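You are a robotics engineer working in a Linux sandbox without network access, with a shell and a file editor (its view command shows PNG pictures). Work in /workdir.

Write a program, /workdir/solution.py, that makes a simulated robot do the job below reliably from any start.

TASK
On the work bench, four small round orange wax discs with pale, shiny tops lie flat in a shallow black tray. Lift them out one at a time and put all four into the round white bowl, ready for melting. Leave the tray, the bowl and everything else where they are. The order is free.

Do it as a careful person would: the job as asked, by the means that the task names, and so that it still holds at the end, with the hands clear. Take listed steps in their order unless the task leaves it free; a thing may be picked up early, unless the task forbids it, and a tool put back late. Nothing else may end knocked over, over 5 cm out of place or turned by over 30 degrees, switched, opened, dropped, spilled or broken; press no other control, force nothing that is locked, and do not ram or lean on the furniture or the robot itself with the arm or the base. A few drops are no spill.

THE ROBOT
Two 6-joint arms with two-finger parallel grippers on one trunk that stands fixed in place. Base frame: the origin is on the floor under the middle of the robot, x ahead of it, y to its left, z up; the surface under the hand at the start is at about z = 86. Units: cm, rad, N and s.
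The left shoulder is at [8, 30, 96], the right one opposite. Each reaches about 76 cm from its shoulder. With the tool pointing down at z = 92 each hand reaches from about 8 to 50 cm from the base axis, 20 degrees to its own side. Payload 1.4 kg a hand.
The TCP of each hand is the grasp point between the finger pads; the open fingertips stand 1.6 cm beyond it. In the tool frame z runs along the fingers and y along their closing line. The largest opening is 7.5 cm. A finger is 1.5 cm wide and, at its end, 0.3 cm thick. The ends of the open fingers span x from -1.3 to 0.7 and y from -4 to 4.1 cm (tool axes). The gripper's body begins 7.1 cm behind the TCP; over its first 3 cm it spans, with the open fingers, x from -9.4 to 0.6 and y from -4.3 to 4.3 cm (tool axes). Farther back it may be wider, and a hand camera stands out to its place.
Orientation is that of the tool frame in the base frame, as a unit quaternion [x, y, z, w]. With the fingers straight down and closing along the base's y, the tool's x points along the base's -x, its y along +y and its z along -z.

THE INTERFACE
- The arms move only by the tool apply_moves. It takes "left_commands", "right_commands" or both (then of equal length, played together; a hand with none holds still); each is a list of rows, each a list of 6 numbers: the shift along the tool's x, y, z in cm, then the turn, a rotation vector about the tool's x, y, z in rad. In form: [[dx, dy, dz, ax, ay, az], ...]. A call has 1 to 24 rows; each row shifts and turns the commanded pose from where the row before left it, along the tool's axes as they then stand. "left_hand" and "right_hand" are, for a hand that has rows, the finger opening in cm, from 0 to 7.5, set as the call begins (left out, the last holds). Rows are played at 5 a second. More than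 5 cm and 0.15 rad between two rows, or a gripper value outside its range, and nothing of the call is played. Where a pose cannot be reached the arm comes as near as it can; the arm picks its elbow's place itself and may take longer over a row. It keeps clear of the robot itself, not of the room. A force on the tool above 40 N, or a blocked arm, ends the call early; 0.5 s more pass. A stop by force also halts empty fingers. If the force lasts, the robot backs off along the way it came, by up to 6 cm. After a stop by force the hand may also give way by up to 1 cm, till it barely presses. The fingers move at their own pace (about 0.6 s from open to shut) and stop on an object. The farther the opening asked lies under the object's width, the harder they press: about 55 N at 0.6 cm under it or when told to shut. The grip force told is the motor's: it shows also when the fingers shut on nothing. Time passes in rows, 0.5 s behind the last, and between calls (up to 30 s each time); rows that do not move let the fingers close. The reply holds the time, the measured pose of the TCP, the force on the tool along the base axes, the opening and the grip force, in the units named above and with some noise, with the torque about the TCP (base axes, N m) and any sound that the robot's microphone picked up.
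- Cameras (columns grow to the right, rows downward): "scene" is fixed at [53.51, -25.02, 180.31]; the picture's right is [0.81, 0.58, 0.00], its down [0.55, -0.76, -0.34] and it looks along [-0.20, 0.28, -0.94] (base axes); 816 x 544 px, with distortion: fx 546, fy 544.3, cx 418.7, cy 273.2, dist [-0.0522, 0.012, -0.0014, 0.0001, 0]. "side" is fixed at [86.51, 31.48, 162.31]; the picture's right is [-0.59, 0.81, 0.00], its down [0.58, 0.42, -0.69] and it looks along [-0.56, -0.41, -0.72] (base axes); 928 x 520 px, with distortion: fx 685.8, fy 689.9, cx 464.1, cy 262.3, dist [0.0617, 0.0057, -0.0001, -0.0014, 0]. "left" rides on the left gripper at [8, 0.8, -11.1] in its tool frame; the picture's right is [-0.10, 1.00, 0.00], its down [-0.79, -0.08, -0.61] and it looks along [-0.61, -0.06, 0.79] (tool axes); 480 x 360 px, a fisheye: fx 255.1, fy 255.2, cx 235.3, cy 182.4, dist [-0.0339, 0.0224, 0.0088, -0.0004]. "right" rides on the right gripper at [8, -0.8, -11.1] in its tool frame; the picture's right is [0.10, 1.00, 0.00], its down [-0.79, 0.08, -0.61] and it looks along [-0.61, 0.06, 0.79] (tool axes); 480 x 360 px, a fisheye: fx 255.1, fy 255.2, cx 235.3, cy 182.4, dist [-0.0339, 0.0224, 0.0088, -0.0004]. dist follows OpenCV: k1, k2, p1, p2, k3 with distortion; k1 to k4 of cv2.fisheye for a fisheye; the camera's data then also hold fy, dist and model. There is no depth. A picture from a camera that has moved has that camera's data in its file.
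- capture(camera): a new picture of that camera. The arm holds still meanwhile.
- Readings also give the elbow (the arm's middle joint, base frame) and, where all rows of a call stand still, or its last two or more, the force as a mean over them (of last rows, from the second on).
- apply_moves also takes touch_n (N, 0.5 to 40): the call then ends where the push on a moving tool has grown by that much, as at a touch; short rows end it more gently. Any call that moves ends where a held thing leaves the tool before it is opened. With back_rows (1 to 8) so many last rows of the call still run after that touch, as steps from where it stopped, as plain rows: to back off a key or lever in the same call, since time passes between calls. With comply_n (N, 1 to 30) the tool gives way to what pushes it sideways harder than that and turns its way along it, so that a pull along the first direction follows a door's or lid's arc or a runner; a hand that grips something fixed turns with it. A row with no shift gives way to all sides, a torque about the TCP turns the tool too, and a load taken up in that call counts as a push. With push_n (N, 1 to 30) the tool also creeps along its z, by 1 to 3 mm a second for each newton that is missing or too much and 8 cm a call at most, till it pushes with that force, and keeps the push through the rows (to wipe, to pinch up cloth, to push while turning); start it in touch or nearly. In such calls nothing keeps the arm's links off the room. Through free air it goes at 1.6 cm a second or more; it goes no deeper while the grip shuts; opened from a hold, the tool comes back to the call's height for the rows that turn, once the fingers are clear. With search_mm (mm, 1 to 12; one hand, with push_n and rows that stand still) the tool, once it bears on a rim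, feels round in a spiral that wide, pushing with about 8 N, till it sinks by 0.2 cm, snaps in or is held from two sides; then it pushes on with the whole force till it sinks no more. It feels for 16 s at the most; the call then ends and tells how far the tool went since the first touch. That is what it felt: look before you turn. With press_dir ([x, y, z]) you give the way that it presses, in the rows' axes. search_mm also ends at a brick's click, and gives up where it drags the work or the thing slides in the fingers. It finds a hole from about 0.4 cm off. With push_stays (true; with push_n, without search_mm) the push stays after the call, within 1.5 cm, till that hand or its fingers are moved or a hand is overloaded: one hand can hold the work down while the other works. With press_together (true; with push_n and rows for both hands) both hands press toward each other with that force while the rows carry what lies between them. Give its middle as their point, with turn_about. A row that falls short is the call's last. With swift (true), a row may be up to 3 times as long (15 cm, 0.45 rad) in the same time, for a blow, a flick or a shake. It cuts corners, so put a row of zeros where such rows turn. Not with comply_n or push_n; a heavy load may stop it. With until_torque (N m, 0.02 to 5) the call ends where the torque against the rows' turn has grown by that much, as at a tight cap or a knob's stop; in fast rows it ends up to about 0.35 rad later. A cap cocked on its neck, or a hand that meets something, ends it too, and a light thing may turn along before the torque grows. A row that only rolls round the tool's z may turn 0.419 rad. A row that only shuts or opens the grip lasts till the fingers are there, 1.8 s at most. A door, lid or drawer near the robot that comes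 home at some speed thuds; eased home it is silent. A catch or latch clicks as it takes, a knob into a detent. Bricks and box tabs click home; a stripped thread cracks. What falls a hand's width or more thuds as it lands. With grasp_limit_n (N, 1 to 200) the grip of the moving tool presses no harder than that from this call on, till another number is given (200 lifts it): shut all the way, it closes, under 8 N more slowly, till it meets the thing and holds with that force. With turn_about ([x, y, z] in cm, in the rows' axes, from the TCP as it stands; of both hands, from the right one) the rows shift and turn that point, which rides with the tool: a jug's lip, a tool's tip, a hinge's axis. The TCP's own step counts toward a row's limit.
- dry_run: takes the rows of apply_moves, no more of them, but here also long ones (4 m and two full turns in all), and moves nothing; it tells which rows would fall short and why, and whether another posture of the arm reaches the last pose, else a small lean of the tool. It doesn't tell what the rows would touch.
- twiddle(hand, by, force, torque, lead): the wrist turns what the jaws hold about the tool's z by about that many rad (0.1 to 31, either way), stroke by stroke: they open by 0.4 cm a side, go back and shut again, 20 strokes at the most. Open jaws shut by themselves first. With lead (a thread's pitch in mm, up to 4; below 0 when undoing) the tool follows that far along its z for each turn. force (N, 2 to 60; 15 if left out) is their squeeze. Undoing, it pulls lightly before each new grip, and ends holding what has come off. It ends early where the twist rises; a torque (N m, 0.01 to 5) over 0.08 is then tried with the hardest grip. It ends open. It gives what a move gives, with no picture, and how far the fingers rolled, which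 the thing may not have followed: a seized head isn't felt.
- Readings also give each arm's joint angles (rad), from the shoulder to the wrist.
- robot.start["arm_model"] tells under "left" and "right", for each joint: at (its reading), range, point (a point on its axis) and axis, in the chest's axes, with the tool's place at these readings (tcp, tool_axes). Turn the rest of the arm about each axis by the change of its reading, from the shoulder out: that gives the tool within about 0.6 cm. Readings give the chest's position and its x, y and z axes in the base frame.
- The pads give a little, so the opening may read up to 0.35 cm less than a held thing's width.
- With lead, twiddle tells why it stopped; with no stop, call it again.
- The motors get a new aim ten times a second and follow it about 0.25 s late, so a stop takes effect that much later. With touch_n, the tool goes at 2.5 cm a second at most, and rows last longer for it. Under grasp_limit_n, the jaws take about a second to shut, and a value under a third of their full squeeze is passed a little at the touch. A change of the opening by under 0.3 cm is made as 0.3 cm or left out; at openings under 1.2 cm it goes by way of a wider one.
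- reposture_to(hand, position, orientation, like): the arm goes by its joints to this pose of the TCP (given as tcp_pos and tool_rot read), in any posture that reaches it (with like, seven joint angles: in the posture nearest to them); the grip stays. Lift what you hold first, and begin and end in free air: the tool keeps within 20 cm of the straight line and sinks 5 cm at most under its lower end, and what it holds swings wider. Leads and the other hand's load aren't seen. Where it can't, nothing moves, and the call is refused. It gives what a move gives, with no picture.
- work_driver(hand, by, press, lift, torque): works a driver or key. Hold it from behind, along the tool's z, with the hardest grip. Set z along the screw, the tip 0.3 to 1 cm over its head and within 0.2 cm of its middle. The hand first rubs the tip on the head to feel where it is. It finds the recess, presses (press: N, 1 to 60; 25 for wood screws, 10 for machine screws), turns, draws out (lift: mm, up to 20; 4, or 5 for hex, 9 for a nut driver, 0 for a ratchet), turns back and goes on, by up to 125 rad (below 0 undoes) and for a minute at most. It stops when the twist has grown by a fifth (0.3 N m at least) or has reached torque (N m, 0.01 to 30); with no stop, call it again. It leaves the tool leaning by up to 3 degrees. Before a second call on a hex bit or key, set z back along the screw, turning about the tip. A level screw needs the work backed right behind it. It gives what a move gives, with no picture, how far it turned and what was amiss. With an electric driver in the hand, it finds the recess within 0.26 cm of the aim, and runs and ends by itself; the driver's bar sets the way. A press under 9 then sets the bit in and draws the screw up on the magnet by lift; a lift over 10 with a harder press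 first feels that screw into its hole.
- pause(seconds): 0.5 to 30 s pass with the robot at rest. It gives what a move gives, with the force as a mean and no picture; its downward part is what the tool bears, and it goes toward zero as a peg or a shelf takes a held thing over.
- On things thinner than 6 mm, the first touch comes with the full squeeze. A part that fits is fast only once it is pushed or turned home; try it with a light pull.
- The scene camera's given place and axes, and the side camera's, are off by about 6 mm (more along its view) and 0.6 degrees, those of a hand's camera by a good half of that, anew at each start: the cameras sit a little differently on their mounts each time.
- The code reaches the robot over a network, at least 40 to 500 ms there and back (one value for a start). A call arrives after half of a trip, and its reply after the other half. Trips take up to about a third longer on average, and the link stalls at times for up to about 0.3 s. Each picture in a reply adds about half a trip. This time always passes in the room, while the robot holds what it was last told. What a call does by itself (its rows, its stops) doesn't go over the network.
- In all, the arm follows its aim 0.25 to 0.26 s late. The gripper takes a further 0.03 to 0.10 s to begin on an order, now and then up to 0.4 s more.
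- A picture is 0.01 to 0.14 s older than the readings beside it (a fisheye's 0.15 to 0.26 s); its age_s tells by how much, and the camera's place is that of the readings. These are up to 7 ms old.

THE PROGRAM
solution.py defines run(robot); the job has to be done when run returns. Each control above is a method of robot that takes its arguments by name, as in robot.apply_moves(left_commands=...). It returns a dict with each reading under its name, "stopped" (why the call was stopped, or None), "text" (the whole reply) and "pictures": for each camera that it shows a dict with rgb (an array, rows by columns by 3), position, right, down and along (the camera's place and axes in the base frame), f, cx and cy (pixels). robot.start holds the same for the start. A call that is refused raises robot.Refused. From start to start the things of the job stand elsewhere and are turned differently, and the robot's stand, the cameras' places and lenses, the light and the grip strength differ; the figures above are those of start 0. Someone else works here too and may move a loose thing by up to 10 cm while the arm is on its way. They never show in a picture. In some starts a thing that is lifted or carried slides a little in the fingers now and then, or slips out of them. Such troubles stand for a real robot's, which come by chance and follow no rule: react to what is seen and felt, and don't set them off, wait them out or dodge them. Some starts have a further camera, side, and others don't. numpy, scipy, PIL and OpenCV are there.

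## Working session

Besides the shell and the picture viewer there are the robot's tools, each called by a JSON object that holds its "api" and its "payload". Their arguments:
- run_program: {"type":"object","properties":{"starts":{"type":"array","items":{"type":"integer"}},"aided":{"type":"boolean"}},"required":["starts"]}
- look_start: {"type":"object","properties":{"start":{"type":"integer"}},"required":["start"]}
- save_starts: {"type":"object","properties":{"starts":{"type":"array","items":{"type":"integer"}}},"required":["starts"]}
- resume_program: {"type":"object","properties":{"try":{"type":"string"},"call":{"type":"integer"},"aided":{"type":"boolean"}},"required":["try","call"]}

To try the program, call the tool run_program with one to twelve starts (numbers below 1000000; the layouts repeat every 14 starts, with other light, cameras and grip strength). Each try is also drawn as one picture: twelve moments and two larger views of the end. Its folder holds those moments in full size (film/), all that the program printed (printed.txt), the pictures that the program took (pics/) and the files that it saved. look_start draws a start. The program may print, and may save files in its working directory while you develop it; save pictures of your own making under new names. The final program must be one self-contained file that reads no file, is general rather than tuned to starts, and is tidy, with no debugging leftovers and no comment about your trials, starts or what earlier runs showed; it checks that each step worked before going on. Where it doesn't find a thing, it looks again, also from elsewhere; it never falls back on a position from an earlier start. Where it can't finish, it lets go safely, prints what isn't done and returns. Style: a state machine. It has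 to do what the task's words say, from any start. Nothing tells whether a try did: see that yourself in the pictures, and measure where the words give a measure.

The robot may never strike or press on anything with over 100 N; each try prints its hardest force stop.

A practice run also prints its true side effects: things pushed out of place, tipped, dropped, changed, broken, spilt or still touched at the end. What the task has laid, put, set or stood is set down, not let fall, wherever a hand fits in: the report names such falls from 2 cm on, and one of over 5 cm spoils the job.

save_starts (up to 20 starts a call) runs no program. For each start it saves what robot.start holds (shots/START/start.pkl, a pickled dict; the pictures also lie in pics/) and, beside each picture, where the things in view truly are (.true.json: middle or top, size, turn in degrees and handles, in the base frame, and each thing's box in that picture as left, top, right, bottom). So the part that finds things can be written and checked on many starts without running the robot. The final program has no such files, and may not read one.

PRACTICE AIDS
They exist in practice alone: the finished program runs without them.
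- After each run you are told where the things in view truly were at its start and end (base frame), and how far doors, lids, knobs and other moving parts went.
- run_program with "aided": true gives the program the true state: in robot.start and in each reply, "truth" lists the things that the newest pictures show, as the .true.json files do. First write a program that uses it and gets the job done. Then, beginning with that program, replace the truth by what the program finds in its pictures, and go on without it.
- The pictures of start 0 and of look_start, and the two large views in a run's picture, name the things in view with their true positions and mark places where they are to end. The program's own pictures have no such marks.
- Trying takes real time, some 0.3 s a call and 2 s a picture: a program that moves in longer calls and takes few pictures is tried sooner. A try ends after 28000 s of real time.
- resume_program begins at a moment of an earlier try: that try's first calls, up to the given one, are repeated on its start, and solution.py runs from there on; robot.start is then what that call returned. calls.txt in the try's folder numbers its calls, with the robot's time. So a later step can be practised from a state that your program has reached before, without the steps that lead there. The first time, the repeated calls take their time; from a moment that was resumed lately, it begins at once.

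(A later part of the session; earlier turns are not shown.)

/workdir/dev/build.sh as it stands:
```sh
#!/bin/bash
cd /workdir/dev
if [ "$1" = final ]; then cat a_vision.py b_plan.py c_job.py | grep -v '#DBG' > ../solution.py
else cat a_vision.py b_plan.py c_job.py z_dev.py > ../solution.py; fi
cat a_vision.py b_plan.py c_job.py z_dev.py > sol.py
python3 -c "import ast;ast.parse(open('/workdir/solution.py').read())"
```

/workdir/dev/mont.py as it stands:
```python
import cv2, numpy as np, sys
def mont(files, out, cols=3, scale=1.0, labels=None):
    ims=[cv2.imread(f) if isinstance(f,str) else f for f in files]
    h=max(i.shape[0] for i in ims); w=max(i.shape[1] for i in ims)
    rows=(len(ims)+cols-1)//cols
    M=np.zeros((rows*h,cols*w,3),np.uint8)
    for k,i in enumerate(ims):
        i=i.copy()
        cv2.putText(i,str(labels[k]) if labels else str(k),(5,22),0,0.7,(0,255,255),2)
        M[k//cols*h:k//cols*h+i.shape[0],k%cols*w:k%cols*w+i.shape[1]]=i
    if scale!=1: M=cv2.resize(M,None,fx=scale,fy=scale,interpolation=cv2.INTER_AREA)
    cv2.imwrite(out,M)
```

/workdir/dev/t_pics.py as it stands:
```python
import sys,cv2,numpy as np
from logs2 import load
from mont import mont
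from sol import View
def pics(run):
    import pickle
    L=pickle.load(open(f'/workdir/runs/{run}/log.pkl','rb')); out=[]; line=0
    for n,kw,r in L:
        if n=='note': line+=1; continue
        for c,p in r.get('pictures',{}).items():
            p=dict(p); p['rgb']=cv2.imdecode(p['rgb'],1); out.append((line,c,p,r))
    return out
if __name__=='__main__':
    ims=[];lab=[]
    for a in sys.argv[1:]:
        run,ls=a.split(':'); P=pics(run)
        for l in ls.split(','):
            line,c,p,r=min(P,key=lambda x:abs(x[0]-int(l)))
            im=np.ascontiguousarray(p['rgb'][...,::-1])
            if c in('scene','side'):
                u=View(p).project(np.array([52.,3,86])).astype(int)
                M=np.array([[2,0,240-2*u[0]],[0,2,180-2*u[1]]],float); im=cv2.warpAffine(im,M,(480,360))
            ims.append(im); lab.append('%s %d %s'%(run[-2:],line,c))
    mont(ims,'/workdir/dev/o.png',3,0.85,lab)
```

```bash
cd /workdir/dev; ./build.sh; python3 t_sum2.py $(cd ../runs; ls -d 020_*) | grep -v -E 'b[234][0-9]\.[0-9] .*(BOWL|>T dz|>B dz)'
```

```text
== 020_start14

80 l [49.0,-7.8,87.2] b19.1 29.0 0 room 3.9 lean 8 dz-0.1 | l27 w3.67 DROP 8.79 
132 l [46.5,2.7,86.8] b8.5 inf 0 room 0.8 lean 8
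191 l [46.5,2.7,86.8] b8.5 inf 0 room 0.8 lean 8
192 l [49.2,-8.0,87.2] b19.3 26.0 0 room 3.7 lean 8 dz-0.1 | l27 w3.69 DROP 11.04
244 l [46.4,3.1,86.8] b8.1 inf 0 room 0.6 lean 8
246 r [46.4,-0.9,86.8] b12.1 27.6 45 room 2.0 lean 22 >T q.83 q.75 q.58 q.39 dz0.2 | l22 w3.67 dz0.2
318 l [46.4,3.1,86.8] b8.1 inf 0 room 0.6 lean 8
319 l [49.0,-8.2,87.2] b19.5 26.0 0 room 3.8 lean 8 dz-0.1 | l28 w3.67 BOWL dz0.1
386 l [46.4,3.1,86.8] b8.1 inf 0 room 0.6 lean 8
446 l [46.4,3.1,86.8] b8.1 inf 0 room 0.6 lean 8
513 l [46.4,3.1,86.8] b8.1 inf 0 room 0.6 lean 8
570 l [46.4,3.1,86.8] b8.1 inf 0 room 0.6 lean 8
636 l [46.4,3.1,86.8] b8.1 inf 0 room 0.6 lean 8
== 020_start16

80 l [50.9,0.3,86.8] b18.6 23.0 0 room 4.3 lean 8 q.66 dz-0.0 | l23 w3.67 DROP 9.62 
136 l [54.8,10.7,86.8] b8.4 89.8 45 room 1.1 lean 32 shove [ 1.3 -3.3 -0. ] dz0.3
187 l [55.4,8.4,86.8] b10.8 26.8 0 room 3.4 lean 8 shove [-1.4 -3.2 0. ] dz0.2
236 l [54.6,5.8,86.8] b13.2 25.0 30 room 5.7 lean 8 dz-0.1 | l24 w3.64 DROP 11.51
294 l  21.6 30 room 5.4 lean 8 q.83 q.82 dz0.1 | l15 w3.67 BOWL dz0.1
425 l [51.5,0.4,86.8] b18.4 17.0 0 room 4.5 lean 8 q.81 q.68 dz0.0 | l22 w3.67 BOWL dz-0.0
547 l [50.9,-0.6,86.8] b19.5 20.0 0 room 3.6 lean 8 q.76 dz-0.1 | l22 w3.67 BOWL dz-0.4
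665 l [51.4,-0.2,86.8] b19.1 21.0 0 room 4.0 lean 8 q.83 dz0.1 | l22 w3.64 BOWL dz-0.2
== 020_start19

24 l [45.2,-2.0,87.2] b25.2 17.0 0 room 4.1 lean 8 dz0.0 | l15 w3.69 DROP 11.74
74 l [50.1,10.6,86.8] b12.1 15.9 -30 room 3.8 lean 8 q.69 dz0.4 | l9 w3.65 DROP 8.63 
142 l [52.8,12.8,86.8] b10.2 54.5 0 room 2.9 lean 8 shove [-2.7 -2.3 -0. ] q.77 q.69 q.76 dz0.4
197 l [50.3,11.0,86.8] b11.7 15.0 -30 room 4.5 lean 8 shove [-3.5 -0.4 -0. ] q.77 dz-0.0
245 l [47.3,9.7,86.8] b13.3 12.8 -15 room 3.4 lean 8 dz0.1 | l6 w3.69 BOWL dz0.2
== 020_start24

22 l [40.5,-2.0,87.2] b33.2 8.0 0 room 4.0 lean 8 dz0.1 | l6 w3.67 DROP 11.57 heard: thu
73 l [46.7,-1.9,87.2] b33.0 14.0 0 room 5.1 lean 8 dz0.1 | l16 w3.67 DROP 9.07 
124 l  51.5 30 room 1.5 lean 8 shove [ 1.2 -3.3 -0. ] BLK dz1.3
170 l [47.1,22.3,86.8]t180 b9.1 56.5 30 room 1.5 lean 8 shove [ 1.2 -3.3 -0. ] BLK dz0.5
218 l [48.8,19.4,86.8]t180 b12.4 12.3 -15 room 4.8 lean 8 q.71 q.84 dz0.2 | l5 w3.67 BOWL dz0.0
436 l [39.7,21.6,87.5]t115 b10.5 15.0 0 room 2.9 lean 8 shove [ 0.0 -3.6 -0. ] q.82 q.79 dz-0.0
482 l [40.4,16.9,86.8]t180 b14.7 8.0 0 room 7.0 lean 8 q.76 q.76 q.74 q.67 dz0.3 | l11 w3.67 BOWL dz0.1
== 020_start35

74 l [48.9,-3.2,87.2] b26.0 24.0 0 room 3.9 lean 8 dz-0.0 | l21 w3.67 DROP 10.28 heard: thu
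124 l [50.6,12.3,86.8] b10.6 13.0 0 room 3.3 lean 8 shove [-1.4 -3.3 0. ] dz0.5
173 l [49.6,9.7,86.8] b13.1 8.0 0 room 5.8 lean 8 dz0.0 | l6 w3.70 DROP 9.50 
230 l [53.2,12.6,86.8] b11.1 16.0 0 room 3.7 lean 8 shove [-1.3 -3.3 0. ] q.00
261 l [44.6,11.2,86.8] b12.4 12.5 -45 room 5.0 lean 8 dz0.2 | l5 w3.70 BOWL dz0.1
609 l [49.4,-3.1,87.2] b25.9 21.0 0 room 3.8 lean 8 dz-0.0 | l21 w3.67 LOST
655 l [44.6,4.7,86.8]t180 b18.6 8.0 0 room 3.6 lean 8 q.77 q.80 BLK
698 l [44.6,4.7,86.8]t180 b18.6 18.0 0 room 3.6 lean 8 q.79 BLK
733 l [44.6,4.7,86.8]t180 b18.6 15.0 0 room 3.6 lean 8 shove [ 2.0 2.9 -0. ] BLK dz1.8
767 l [44.6,4.7,86.8]t180 b18.6 16.0 0 room 3.6 lean 8 shove [2.0 2.9 0. ] BLK dz2.0
801 l [44.6,4.7,86.8]t180 b18.6 18.0 0 room 3.6 lean 8 BLK
835 l [44.6,4.7,86.8]t180 b18.6 19.0 0 room 3.6 lean 8 shove [2.0 2.9 0. ] BLK dz1.7
869 r [44.6,4.7,86.8]t180 b18.6 20.0 30 room 3.6 lean 8 shove [ 3.5 0.7 -0. ] q.78 q.70 BLK dz0.5
910 l [46.8,4.3,86.8]t180 b18.6 15.5 -15 room 3.2 lean 8 q.80 q.81 BLK dz0.6 | l20 w3.70 BOWL dz0.0
```

```bash
cd /workdir/dev; sed -n '636,760p' ../runs/020_start35/trace.txt | grep -E '^(mv.*stopped|fit|disc|choose|stop|STATE carry|GRIP|mv l 4[0-9][0-9].*w 3)' | cut -c1-190; grep -n '^disc' ../runs/020_start35/trace.txt | awk -F: '$1>560 && $1<660' | cut -c1-120; python3 t_ov2.py 020_start35:$(grep -n '^disc' ../runs/020_start35/trace.txt | awk -F: '$1>655{print $1}' | head -4 | paste -sd,) >/dev/null
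```

```text
mv l 420.50 tip [49.05 -3.89 87.57] lag [-0.12 -0.08  1.09] tilt 21.27 w 3.67 11.90 F [-3.1  1.8  1.7]  
GRIP left tilt 21.27 rel [ 0.39 -0.05  0.01] roll -0.04 w 3.67
STATE carry
mv l 422.90 tip [48.66 -3.87 90.48] lag [-0.35 -0.   -1.29] tilt 22.76 w 3.67 13.00 F [ 8.9 -6.5  0.2]  
mv l 427.30 tip [48.5  15.68 95.77] lag [-0.04 -6.16 -0.53] tilt 23.37 w 0.65 0.00 F [-6.6  0.6 -3.1]  stopped in row 13 (left hand): the held thing left the tool; the commanded pose is now 
choose left [44.   3.5 86. ] 8.00 0 room 3.65 lean 8   
fit 0 [44.63  3.44 86.6 ] [ 5.52 -1.23] 0.65
fit 0.03 [44.37  3.77 86.64] [ 2.02 -3.57] 0.86
disc [44.37  3.77 86.64] d [-0.14  0.05 -0.21] axis [ 2.02 -3.57] q 0.86
fit 0 [44.72  3.15 86.46] [ 6.57 -3.23] 0.77
fit 0.03 [45.72  2.23 84.96] [3.37 1.07] 0.78
fit 0.12 [44.46  3.21 86.18] [26.59 -0.82] 0.65
disc [44.72  3.15 86.46] d [ 0.13 -0.23 -0.2 ] axis [ 6.57 -3.23] q 0.77
fit 0 [44.53  3.35 86.75] [6.84 2.61] 0.70
fit 0.03 [45.21  2.88 85.85] [-9.75 -0.43] 0.80
fit 0.12 [45.5   2.7  85.49] [-16.35   1.61] 0.72
disc [45.21  2.88 85.85] d [-0.03 -0.02 -0.7 ] axis [-9.75 -0.43] q 0.80
stop BLOCKED 0.69 0.77 1.31
choose left [44.   3.5 86. ] 18.00 0 room 3.65 lean 8   
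fit 0 [45.53  2.92 87.15] [-0.45  0.  ] 0.76
fit 0.03 [45.34  3.1  86.87] [-4.02  2.21] 0.92
disc [45.34  3.1  86.87] d [ 0.78 -0.6   0.27] axis [-4.02  2.21] q 0.92
fit 0 [46.11  2.29 85.55] [0.45 2.01] 0.68
fit 0.03 [45.57  2.72 85.55] [ 5.8  -3.38] 0.79
fit 0.12 [44.99  2.65 85.32] [29.07  2.42] 0.79
disc [45.57  2.72 85.55] d [ 0.66 -0.62 -1.24] axis [ 5.8  -3.38] q 0.79
stop BLOCKED 0.97 1.41 1.74
choose left [44.   3.5 86. ] 15.00 0 room 3.66 lean 8 shove [ 2.06  2.95 -0.  ] 
fit 0 [45.8   2.85 87.14] [-0.49  2.83] 0.80
fit 0.03 [45.61  3.13 86.96] [-6.13  1.77] 0.92
disc [45.61  3.13 86.96] d [ 1.05 -0.57  0.36] axis [-6.13  1.77] q 0.92
fit 0 [44.96  2.86 86.44] [3.11 2.4 ] 0.68
fit 0.03 [45.73  2.31 85.26] [ 1.96 -0.85] 0.86
disc [45.73  2.31 85.26] d [ 0.79 -1.01 -1.54] axis [ 1.96 -0.85] q 0.86
stop BLOCKED 1.88 0.66 1.49
568:disc [ 56.53 -17.49  86.02] d [-0.08  0.25 -0.27] axis [0.21 0.58] q 1.00
573:disc [ 56.53 -17.47  86.1 ] d [-0.02 -0.04  0.07] axis [0.27 0.  ] q 1.00
579:disc [ 56.56 -17.57  86.11] d [ 0.01 -0.1   0.01] axis [-0.32 -0.08] q 0.96
617:disc [49.44 -4.18 87.59] d [ 0.01 -0.05  0.58] axis [-0.58  0.38] q 1.00
622:disc [49.35 -4.12 87.53] d [-0.02  0.02 -0.05] axis [0.49 0.01] q 1.00
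630:disc [49.32 -4.17 87.58] d [-0.07 -0.05  0.05] axis [ 0.09 -0.15] q 0.96
```

View /workdir/dev/o.png

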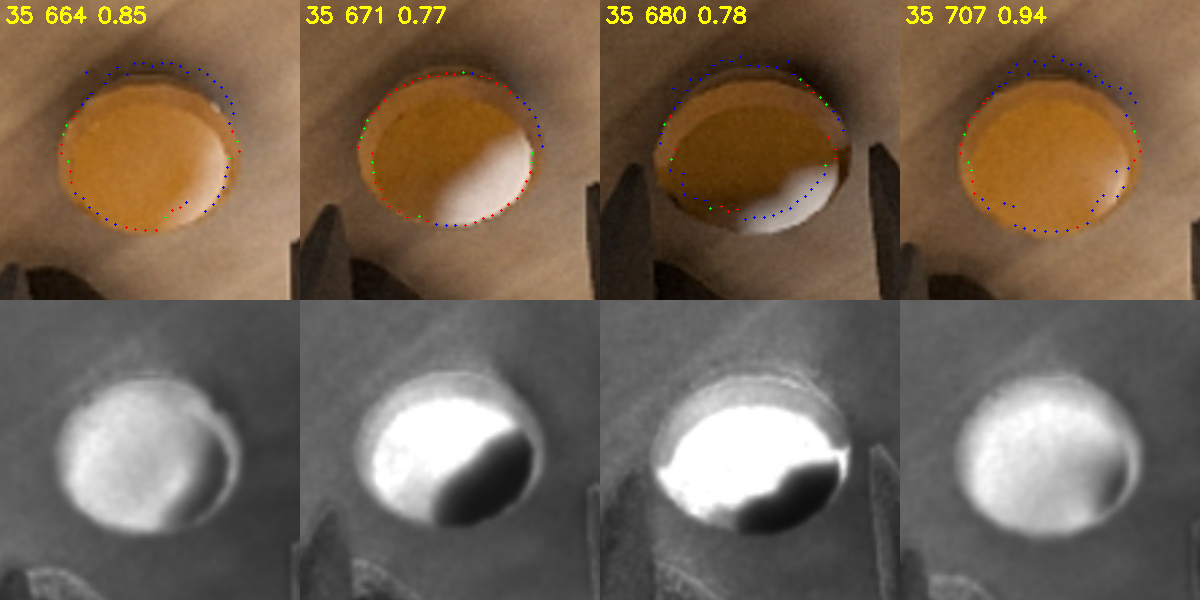

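```bash
cd /workdir/dev && wc -l a_vision.py b_plan.py c_job.py && cat a_vision.py
```

```text
  384 a_vision.py
  350 b_plan.py
  283 c_job.py
 1017 total
"""Lift four wax discs out of the black tray, one at a time, and set them into the white bowl.

The fixed camera gives the layout, the hand cameras guide the last centimetres. A disc that is
too far for the arm at the bowl is first moved within its reach by the other arm. One that lies
against a wall is first shoved clear with a fingertip.
Lengths are in cm. A disc's place is the middle of its foot, the bowl's the middle of its rim.
"""
from collections import namedtuple
from itertools import chain, islice, product

import cv2
import numpy as np
from scipy.ndimage import map_coordinates
from scipy.optimize import least_squares
from scipy.spatial import ConvexHull
from scipy.spatial.transform import Rotation

UP = np.array([0.0, 0.0, 1.0])
CORNERS = np.array([(-1, -1), (-1, 1), (1, -1), (1, 1)])

# The things
DISC_COUNT = 4
DISC_RADIUS = 1.87
DISC_PROFILE = np.array([(DISC_RADIUS, 0.2), (1.81, 0.54), (1.70, 0.88), (1.52, 1.21), (1.31, 1.55)])  # radius, height
BENCH_Z = 86.0
FLOOR_Z = BENCH_Z + 0.4  # inside the tray and the bowl
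TRAY_HALF = np.array([13.5, 8.5])
TRAY_WALL = 0.35
TRAY_RIM_Z = BENCH_Z + 2.0
BOWL_RADIUS = 7.5
BOWL_FLOOR_RADIUS = 4.35
BOWL_RIM_Z = BENCH_Z + 6.1
BOWL_DEPTH = BOWL_RIM_Z - FLOOR_Z
WORK_MIDDLE, WORK_HALF = np.array([52.0, 0.0]), np.array([24.0, 50.0])  # the part of the bench that is searched

# The robot; points are in the tool frame
UPPER_ARM, FOREARM, WRIST_LINK = 26.4, 25.2, 7.37
WRIST_BEND = np.radians(100)
WRIST = np.array([-4.3, 0.0, -16.7])
TIP = np.array([0.6, 0.0, 1.6])  # between the fingertips' lowest corners
CAMERA = np.array([8.0, 0.0, -11.1])
FINGER_PROFILE = np.array([  # distance from the tip, x of the slanting edge, thickness
    (0.0, -0.8, 0.33), (0.9, -1.3, 0.53), (1.8, -2.1, 0.72), (4.0, -4.0, 1.35), (5.6, -6.0, 1.85), (7.0, -9.4, 2.3)])
FINGER_EDGE = np.array([  # a finger's outline in the hand camera, y counted from the pad
    (-0.7, 0.09, 1.6), (-0.5, 0.06, 1.6), (-0.27, 0.04, 1.6), (-0.1, 0.03, 1.6), (0.1, 0.03, 1.6),
    (0.25, 0.03, 1.6), (0.4, 0.04, 1.6), (0.55, 0.1, 1.6), (0.6, 0.2, 1.6), (0.6, 0.3, 1.53),
    (0.6, 0.36, 1.27), (0.6, 0.41, 1.06), (0.6, 0.46, 0.85), (0.6, 0.52, 0.6), (0.6, 0.58, 0.33),
    (0.6, 0.63, 0.05), (0.6, 0.67, -0.25)])

# The handling
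LEAST_LEAN = 8  # degrees that the fingers lean away from the shoulder
EASY_LEAN = 29
BOWL_LEAN = 18  # leaves the fingers the same room at both their edges
LEAN_AHEAD, LEAN_UP = 2.4, 0.7  # degrees of lean for each cm of a glide
FRICTION_LAG = 1.2  # how far the joints' friction alone may keep the hand above its aim
OPENING = 4.6
GRIP_FORCE = 15
GRIP_PRESS = 0.5  # how far under the ground the hand is aimed while it grips
SURE_WIDTH = (3.5, 3.85)  # a narrower grip sits on the disc's slope, a wider one holds something else too
SHOVE_LENGTH = 3.6
DRAG_HEIGHT = 1.15  # a little under the disc's top, so that a fingertip bears on it
LOW_CARRY = 4.2
TRAVEL_Z = BOWL_RIM_Z + 3.5
MOST_ATTEMPTS = 30


# ---------------------------------------------------------------- geometry

def unit(v):
    return v / (np.linalg.norm(v, axis=-1, keepdims=True) + 1e-9)


def gap(a, b):
    """Distance as seen from above."""
    return np.linalg.norm(a[..., :2] - b[..., :2], axis=-1)


def at_height(point, z):
    return np.array([point[0], point[1], z])


def ramp(x, low, high):
    return np.clip((x - low) / (high - low), 0.0, 1.0)


def ring(radius, z, count):
    a = np.linspace(0, 2 * np.pi, count, endpoint=False)
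    return np.stack([radius * np.cos(a), radius * np.sin(a), np.full(count, z)], axis=1)


def grid(centre, half, step, z):
    hx, hy = np.broadcast_to(half, 2)
    x, y = np.meshgrid(np.arange(-hx, hx + 1e-6, step), np.arange(-hy, hy + 1e-6, step), indexing="ij")
    return np.stack([centre[0] + x.ravel(), centre[1] + y.ravel(), np.full(x.size, z)], axis=1)


def sight_lines(disc, camera):
    return np.linspace(disc + ring(DISC_RADIUS, 0.4, 8), camera[None], 30)


def ahead_of(rot):
    """The level direction across the hand's closing line, toward which the fingers lean."""
    return unit(np.cross(rot[:, 1], UP))


def lean_of(rot):
    return np.degrees(np.arctan2(rot[:, 2] @ ahead_of(rot), -rot[2, 2]))


def hand_body():
    """Points on the open fingers, between their tips and under the camera; from the tip, in tool axes."""
    back = np.r_[np.arange(0, 3, 0.4), np.arange(3.4, 7.1, 0.6)]
    edge, thickness = (np.interp(back, FINGER_PROFILE[:, 0], FINGER_PROFILE[:, k]) for k in (1, 2))
    fingers = [(x, side * (OPENING / 2 + y), TIP[2] - b) for b, e, t in zip(back, edge, thickness)
               for x in (e, (e + TIP[0]) / 2, TIP[0]) for y in (0, t) for side in (-1, 1)]
    between = [(TIP[0], y, TIP[2]) for y in np.linspace(-OPENING / 2, OPENING / 2, 12)]
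    camera = [(x, y, -9.5) for x in (6.0, 8.0, 10.0) for y in (-2.0, 0.0, 2.0)]
    return np.array(fingers + between + camera) - TIP


DISC = np.vstack([ring(radius, z, 36) for radius, z in DISC_PROFILE])
UPTURNED_DISC = DISC * [1, 1, -1] + DISC_PROFILE[-1, 1] * UP
HAND = hand_body()


# ---------------------------------------------------------------- seeing

class View:
    """A picture with its camera, and how orange, black, white and glaring each pixel is."""

    def __init__(self, picture):
        self.rgb = np.asarray(picture["rgb"], np.float32)
        self.origin = np.array(picture["position"], float)
        self.axes = np.array([picture["right"], picture["down"], picture["along"]], float)
        self.focal = np.array([picture["f"], picture.get("fy", picture["f"])])
        self.centre = np.array([picture["cx"], picture["cy"]])
        self.dist = np.r_[picture.get("dist", []), np.zeros(5)]
        self.fisheye = picture.get("model") == "fisheye"
        self.smooth = cv2.GaussianBlur(self.rgb, (0, 0), 0.7)
        red, green, blue = np.moveaxis(np.log(self.smooth + 10), 2, 0)
        warmth = red - blue
        self.orange = np.clip(warmth, 0, 1.6)
        self.wood = np.median(warmth[warmth > np.percentile(warmth, 70)])
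        self.black = -self.orange - 0.5 * red
        self.white = np.minimum(blue, green) - np.clip(warmth, 0, 1)
        self.whitest = np.percentile(self.white, 99)
        self.glare = ramp(self.smooth.min(axis=2), 150, 200)

    def project(self, points):
        c = (points - self.origin) @ self.axes.T
        k = self.dist
        if self.fisheye:
            r = np.hypot(c[..., 0], c[..., 1]) + 1e-9
            t = np.minimum(np.arctan2(r, c[..., 2]), 1.6)
            t = t * (1 + t**2 * (k[0] + t**2 * (k[1] + t**2 * (k[2] + t**2 * k[3]))))
            xy = c[..., :2] * (t / r)[..., None]
        else:
            depth = np.maximum(c[..., 2], 1.0)
            x, y = np.clip(c[..., 0] / depth, -1.3, 1.3), np.clip(c[..., 1] / depth, -1.3, 1.3)
            r2 = x * x + y * y
            s = 1 + r2 * (k[0] + r2 * (k[1] + r2 * k[4]))
            xy = np.stack([x * s + 2 * k[2] * x * y + k[3] * (r2 + 2 * x * x),
                           y * s + 2 * k[3] * x * y + k[2] * (r2 + 2 * y * y)], axis=-1)
        return xy * self.focal + self.centre

    def sees(self, uv, margin=3):
        size = np.array(self.rgb.shape[1::-1])
        return np.all((uv >= margin) & (uv < size - margin), axis=-1)

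    def pixels_per_cm(self, point):
        return self.focal[0] / np.linalg.norm(point - self.origin)


def sample(image, uv):
    if image.ndim == 3:
        return np.stack([sample(image[..., c], uv) for c in range(3)], axis=-1)
    return map_coordinates(image, [uv[..., 1], uv[..., 0]], order=1, mode="nearest")


def peaks(points, score, least, apart, most):
    score, found = score.copy(), []
    while len(found) < most and score.max() > least:
        k = score.argmax()
        found.append((points[k], score[k]))
        score[gap(points, points[k]) < apart] = -np.inf
    return found


def soften(miss, scale):
    return np.sign(miss) * scale * np.sqrt(np.log1p((miss / scale) ** 2))


def find_edges(view, inner, outer, uv, normals, reach):
    """Along each normal: the pixel where `inner` drops to `outer`, and how steep the drop is."""
    def line(steps):
        return uv[:, None] + steps[..., None] * normals[:, None]

    steps = np.arange(-reach, reach + 0.01, 0.5)
    drop = sample(inner, line(steps - 1.75)) - sample(outer, line(steps + 1.75))
    best = np.argmax(drop * (1 - 0.35 * (steps / reach) ** 2), axis=1)
    offset = steps[best]
    for _ in range(2):
        colour = sample(view.rgb, line(offset[:, None] + np.linspace(-2.5, 2.5, 11)))
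        span = colour[:, 0] - colour[:, -1]
        share = np.einsum("nkc,nc->nk", colour - colour[:, -1:], span) / (np.sum(span**2, axis=1)[:, None] + 1)
        offset = offset + np.clip(0.5 * (np.clip(share, 0, 1).sum(axis=1) - 5.5), -1, 1)
    return uv + offset[:, None] * normals, drop[np.arange(len(uv)), best] * view.sees(uv)


def outward_normals(uv, tangents):
    normals = unit(tangents[:, ::-1] * [1, -1])
    return normals * np.sign(np.sum(normals * (uv - uv.mean(axis=0))))


def silhouette(view, points, count):
    """Points spread evenly round the outline of a convex body, and their normals in the picture."""
    uv = view.project(points)
    order = cv2.convexHull(uv.astype(np.float32), returnPoints=False).ravel()
    after = np.roll(order, -1)
    edges = uv[after] - uv[order]
    ends = np.r_[0, np.cumsum(np.linalg.norm(edges, axis=1))]
    along = (np.arange(count) + 0.5) / count * ends[-1]
    k = np.searchsorted(ends, along) - 1
    share = ((along - ends[k]) / (ends[k + 1] - ends[k]))[:, None]
    return points[order[k]] * (1 - share) + points[after[k]] * share, outward_normals(uv[order[k]], edges[k])


def locate_fingers(view, tcp, rot, opening):
    """The shift of the hand camera, in tool axes, that puts the fingers where it sees them, and the fit's quality."""
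    fingers = [tcp + ((FINGER_EDGE + [0, opening / 2, 0]) * [1, side, 1]) @ rot.T for side in (-1, 1)]
    normals = np.vstack([outward_normals(uv, np.gradient(uv, axis=0)) for uv in map(view.project, fingers)])
    points = np.vstack(fingers)
    dark = -np.log(view.smooth.max(axis=2) + 20)
    shifts = np.mgrid[-1.4:1.41:0.1, -1.4:1.41:0.1, -1.6:1.61:0.4].reshape(3, -1).T @ view.axes
    uv = view.project(points - shifts[:, None])
    contrast = np.clip(sample(dark, uv - 1.5 * normals) - sample(dark, uv + 2 * normals), -0.2, 0.3)
    shift = shifts[contrast.mean(axis=1).argmax()]

    def miss(shift):
        return np.sum((view.project(points - shift) - found) * normals, axis=1)

    for reach in (3, 2, 1.5):
        found, drop = find_edges(view, dark, dark, view.project(points - shift), normals, reach)
        weight = ramp(drop, 0.06, 0.16)
        shift = least_squares(lambda s: np.r_[weight * miss(s), s], shift, loss="soft_l1", f_scale=0.5).x
    return rot.T @ shift, np.mean(weight * (abs(miss(shift)) < 0.8))


def spot_discs(view, places, most=8):
    """Places among those given where an orange patch of a disc's size stands out, with a score, best first."""
    middle = places + 0.8 * UP
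    sight = unit(middle - view.origin)
    across = unit(np.cross(sight, UP))
    rise = abs(sight[:, 2:])
    upright = np.cross(across, sight) * np.minimum(DISC_RADIUS, 1.6 * rise + 0.7 * np.sqrt(1 - rise**2))
    uv = view.project(middle)
    axes = np.stack([view.project(middle + DISC_RADIUS * across) - uv, view.project(middle + upright) - uv], axis=1)
    inside = uv[:, None] + np.vstack([ring(0.78, 0, 14), ring(0.4, 0, 6)])[:, :2] @ axes
    around = uv[:, None] + ring(1.3, 0, 16)[:, :2] @ axes
    orange = sample(view.orange, inside)
    glare = sample(view.glare, inside) * (1 - ramp(sample(view.glare, around).mean(axis=1), 0.1, 0.4))[:, None]
    rank = np.round(13.4 + 0.25 * glare.sum(axis=1, keepdims=True)).astype(int)
    wax = np.take_along_axis(np.sort(orange, axis=1), rank, axis=1)
    filled = np.maximum(np.minimum(orange, wax), glare * wax).mean(axis=1)
    outside = np.sort(sample(view.orange, around), axis=1)
    score = filled - outside[:, 4:13].mean(axis=1) * 0.8 - outside[:, 13:].mean(axis=1) * 0.2
    score *= view.sees(inside, 0).all(axis=1) & (wax[:, 0] > view.wood + 0.25)
    return peaks(places, score, 0.2, 2.8, most)


def fit_disc(view, place, body=DISC, tilt=(0, 0, 0)):
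    """Fit a disc's outline. Gives its place, its axis and the share of the outline that was found."""
    def pose(x, points):
        return Rotation.from_rotvec(x[3:]).apply(points) + x[:3]

    def miss(x):
        return np.sum((view.project(pose(x, outline)) - found) * normals, axis=1)

    outer = abs(view.orange - np.median(sample(view.orange, view.project(place + ring(3.2, 0, 24)))))
    inner = np.maximum(outer, view.glare)
    x = guess = np.r_[place, tilt]
    freedom = np.array([1.5, 1.5, 1.5, 0.08, 0.08, 0.08])
    for reach in np.maximum(view.pixels_per_cm(place) * np.array([0.45, 0.3, 0.15, 0.1]), 1.5):
        points, normals = silhouette(view, pose(x, body), 56)
        outline = Rotation.from_rotvec(-x[3:]).apply(points - x[:3])
        found, drop = find_edges(view, inner, outer, view.project(points), normals, reach)
        weight = ramp(drop, 0.06, 0.2)
        x = least_squares(lambda x: np.r_[weight * soften(miss(x), reach / 3), (x - guess) / freedom], x).x
    place = at_height(x, pose(x, body)[:, 2].min() - body[:, 2].min())
    return place, Rotation.from_rotvec(x[3:]).apply(UP), np.mean(weight * (abs(miss(x)) < 1.0))


def find_disc(view, expected, within):
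    """The best fit of the disc that is nearest to the expected place, or None. It may lie upturned or propped up."""
    spots = spot_discs(view, grid(expected, within + 1, 0.25, expected[2]))
    dbg('spots', [round(float(s), 2) for _, s in spots])  #DBG
    spot = min((spot for spot, _ in spots), key=lambda spot: gap(spot, expected), default=expected)
    sight = unit(spot + 0.8 * UP - view.origin)
    level = unit(sight * [1, 1, 0])
    flat = [expected] + [spot + depth * sight + beyond * level for depth in (-3, -1.5, 0, 1.5) for beyond in (0, 0.4)]
    propped = [(spot + depth * sight + 0.2 * UP - 0.7 * np.cross(tilt, UP), body, tilt)
               for depth in (-3, -1) for body in (DISC, UPTURNED_DISC) for tilt in ring(0.6, 0, 8)]
    place, axis, quality = expected, UP, 0.0
    for guesses, gain in ((product(flat, [DISC]), 0), (product(flat, [UPTURNED_DISC]), 0.03), (propped, 0.12)):
        if quality < 0.97 - gain:
            fits = [fit_disc(view, *guess) for guess in guesses]
            fit = max((fit for fit in fits if fit[0][2] > BENCH_Z - 1.2), key=lambda fit: fit[2], default=(place, axis, 0))
            dbg('fit', gain, fit[0], np.degrees(fit[1][:2]), fit[2])  #DBG
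            if fit[2] >= quality + gain:
                place, axis, quality = fit
    dbg('disc', place, 'd', place - expected, 'axis', np.degrees(axis[:2]), 'q', quality)  #DBG
    on_sight = place + sight * (expected[2] - place[2]) / sight[2]
    near = min(gap(place, expected), gap(on_sight, expected)) < within
    return (place, axis, quality) if near and quality > 0.5 else None


def fit_bowl(view, place):
    """Fit the bowl's rim. Gives its middle and the share of it that was found."""
    def rim(x):
        return view.project(Rotation.from_rotvec([x[3], x[4], 0]).apply(ring(BOWL_RADIUS - 0.04, 0, 72)) + x[:3])

    def miss(x):
        return np.sum((rim(x) - found) * normals, axis=1)

    x = guess = np.r_[place, 0, 0]
    scale = view.pixels_per_cm(place)
    freedom = np.array([3.0, 3.0, 1.5, 0.05, 0.05] if view.fisheye else [3.0, 3.0, 0.1, 0.003, 0.003])
    for reach in np.maximum(scale * np.array([0.9, 0.6, 0.3, 0.15, 0.1]), 1.5):
        uv = rim(x)
        normals = outward_normals(uv, np.roll(uv, 1, axis=0) - np.roll(uv, -1, axis=0))
        found, drop = find_edges(view, view.white, view.white, uv, normals, reach)
        weight = ramp(drop, 0.08, 0.25)
        x = least_squares(lambda x: np.r_[weight * soften(miss(x), reach / 3), (x - guess) / freedom], x).x
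    return x[:3], np.mean(weight * (abs(miss(x)) < max(1.2, 0.1 * scale)))


def find_bowl(view, places):
    """The white bowl, searched among the places given, or None."""
    inside, around = (view.project(places[:, None] + ring(BOWL_RADIUS + d, 0, 32)) for d in (-0.9, 0.9))
    white = sample(view.white, inside)
    contrast = np.clip(white - sample(view.white, around), -0.2, 0.5) * view.sees(around)
    score = np.mean(contrast * ramp(white, view.whitest - 1.0, view.whitest - 0.5), axis=1)
    fits = [fit_bowl(view, place) for place, _ in peaks(places, score, 0.08, 4.0, 3)]
    place, quality = max(fits, key=lambda fit: fit[1], default=(None, 0.0))
    dbg('bowl', place, quality)  #DBG
    return place if quality > 0.5 else None


def fit_tray(view, middle, heading):
    """Fit the tray's outline. Gives its middle, its turn and the share of the outline that was found."""
    def pose(x, points):
        return Rotation.from_euler("z", x[2]).apply(points * [x[3], x[3], 1]) + at_height(x, 0)

    def miss(x):
        return np.sum((view.project(pose(x, outline)) - found) * normals, axis=1)

    body = np.vstack([ring(1.2, 0, 16) + at_height((TRAY_HALF - 1.2 - inset) * corner, z)
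                      for inset, z in ((0.0, TRAY_RIM_Z), (0.35, BENCH_Z + 0.2)) for corner in CORNERS])
    x = np.r_[middle[:2], heading, 1.0]  # the last is a scale, since the camera's distance is known only roughly
    for reach in np.maximum(view.pixels_per_cm(middle) * np.array([1.5, 0.8, 0.4, 0.2]), 1.5):
        points, normals = silhouette(view, pose(x, body), 100)
        outline = Rotation.from_euler("z", -x[2]).apply(points - at_height(x, 0)) / [x[3], x[3], 1]
        found, drop = find_edges(view, view.black, view.black, view.project(points), normals, reach)
        weight = ramp(drop, 0.08, 0.25)
        x = least_squares(lambda x: np.r_[weight * soften(miss(x), reach / 3), (x[3] - 1) / 0.01], x).x
    quality = np.mean(weight * (abs(miss(x)) < max(1.2, 0.25 * view.pixels_per_cm(middle))))
    dbg('scale', 100 * x[3])  #DBG
    return at_height(x, FLOOR_Z), Rotation.from_euler("z", x[2]).as_matrix(), quality


def find_tray(view, places):
    """The black tray's middle and turn, searched among the places given, or None."""
    a, b = np.linspace(-0.88, 0.88, 14), np.linspace(-0.82, 0.82, 9)
    outward = np.array([(0, s) for s in (-1, 1) for _ in a] + [(s, 0) for s in (-1, 1) for _ in b])
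    rim = np.array([(t, s) for s in (-1, 1) for t in a] + [(s, t) for s in (-1, 1) for t in b]) * TRAY_HALF
    guesses = []
    for heading in np.radians(np.arange(0, 180, 6)):
        turn = Rotation.from_euler("z", heading).as_matrix()[:, :2].T
        inside, around = (sample(view.black, view.project(places[:, None] + (rim + d * outward) @ turn)) for d in (-0.6, 1.4))
        score = np.clip(inside - around, -0.2, 0.7).mean(axis=1)
        guesses.append((score.max(), places[score.argmax()], heading))
    middle, turn, quality = fit_tray(view, *max(guesses, key=lambda guess: guess[0])[1:])
    dbg('tray', middle, np.degrees(np.arctan2(turn[1, 0], turn[0, 0])), quality)  #DBG
    return (middle, turn) if quality > 0.45 else None
```

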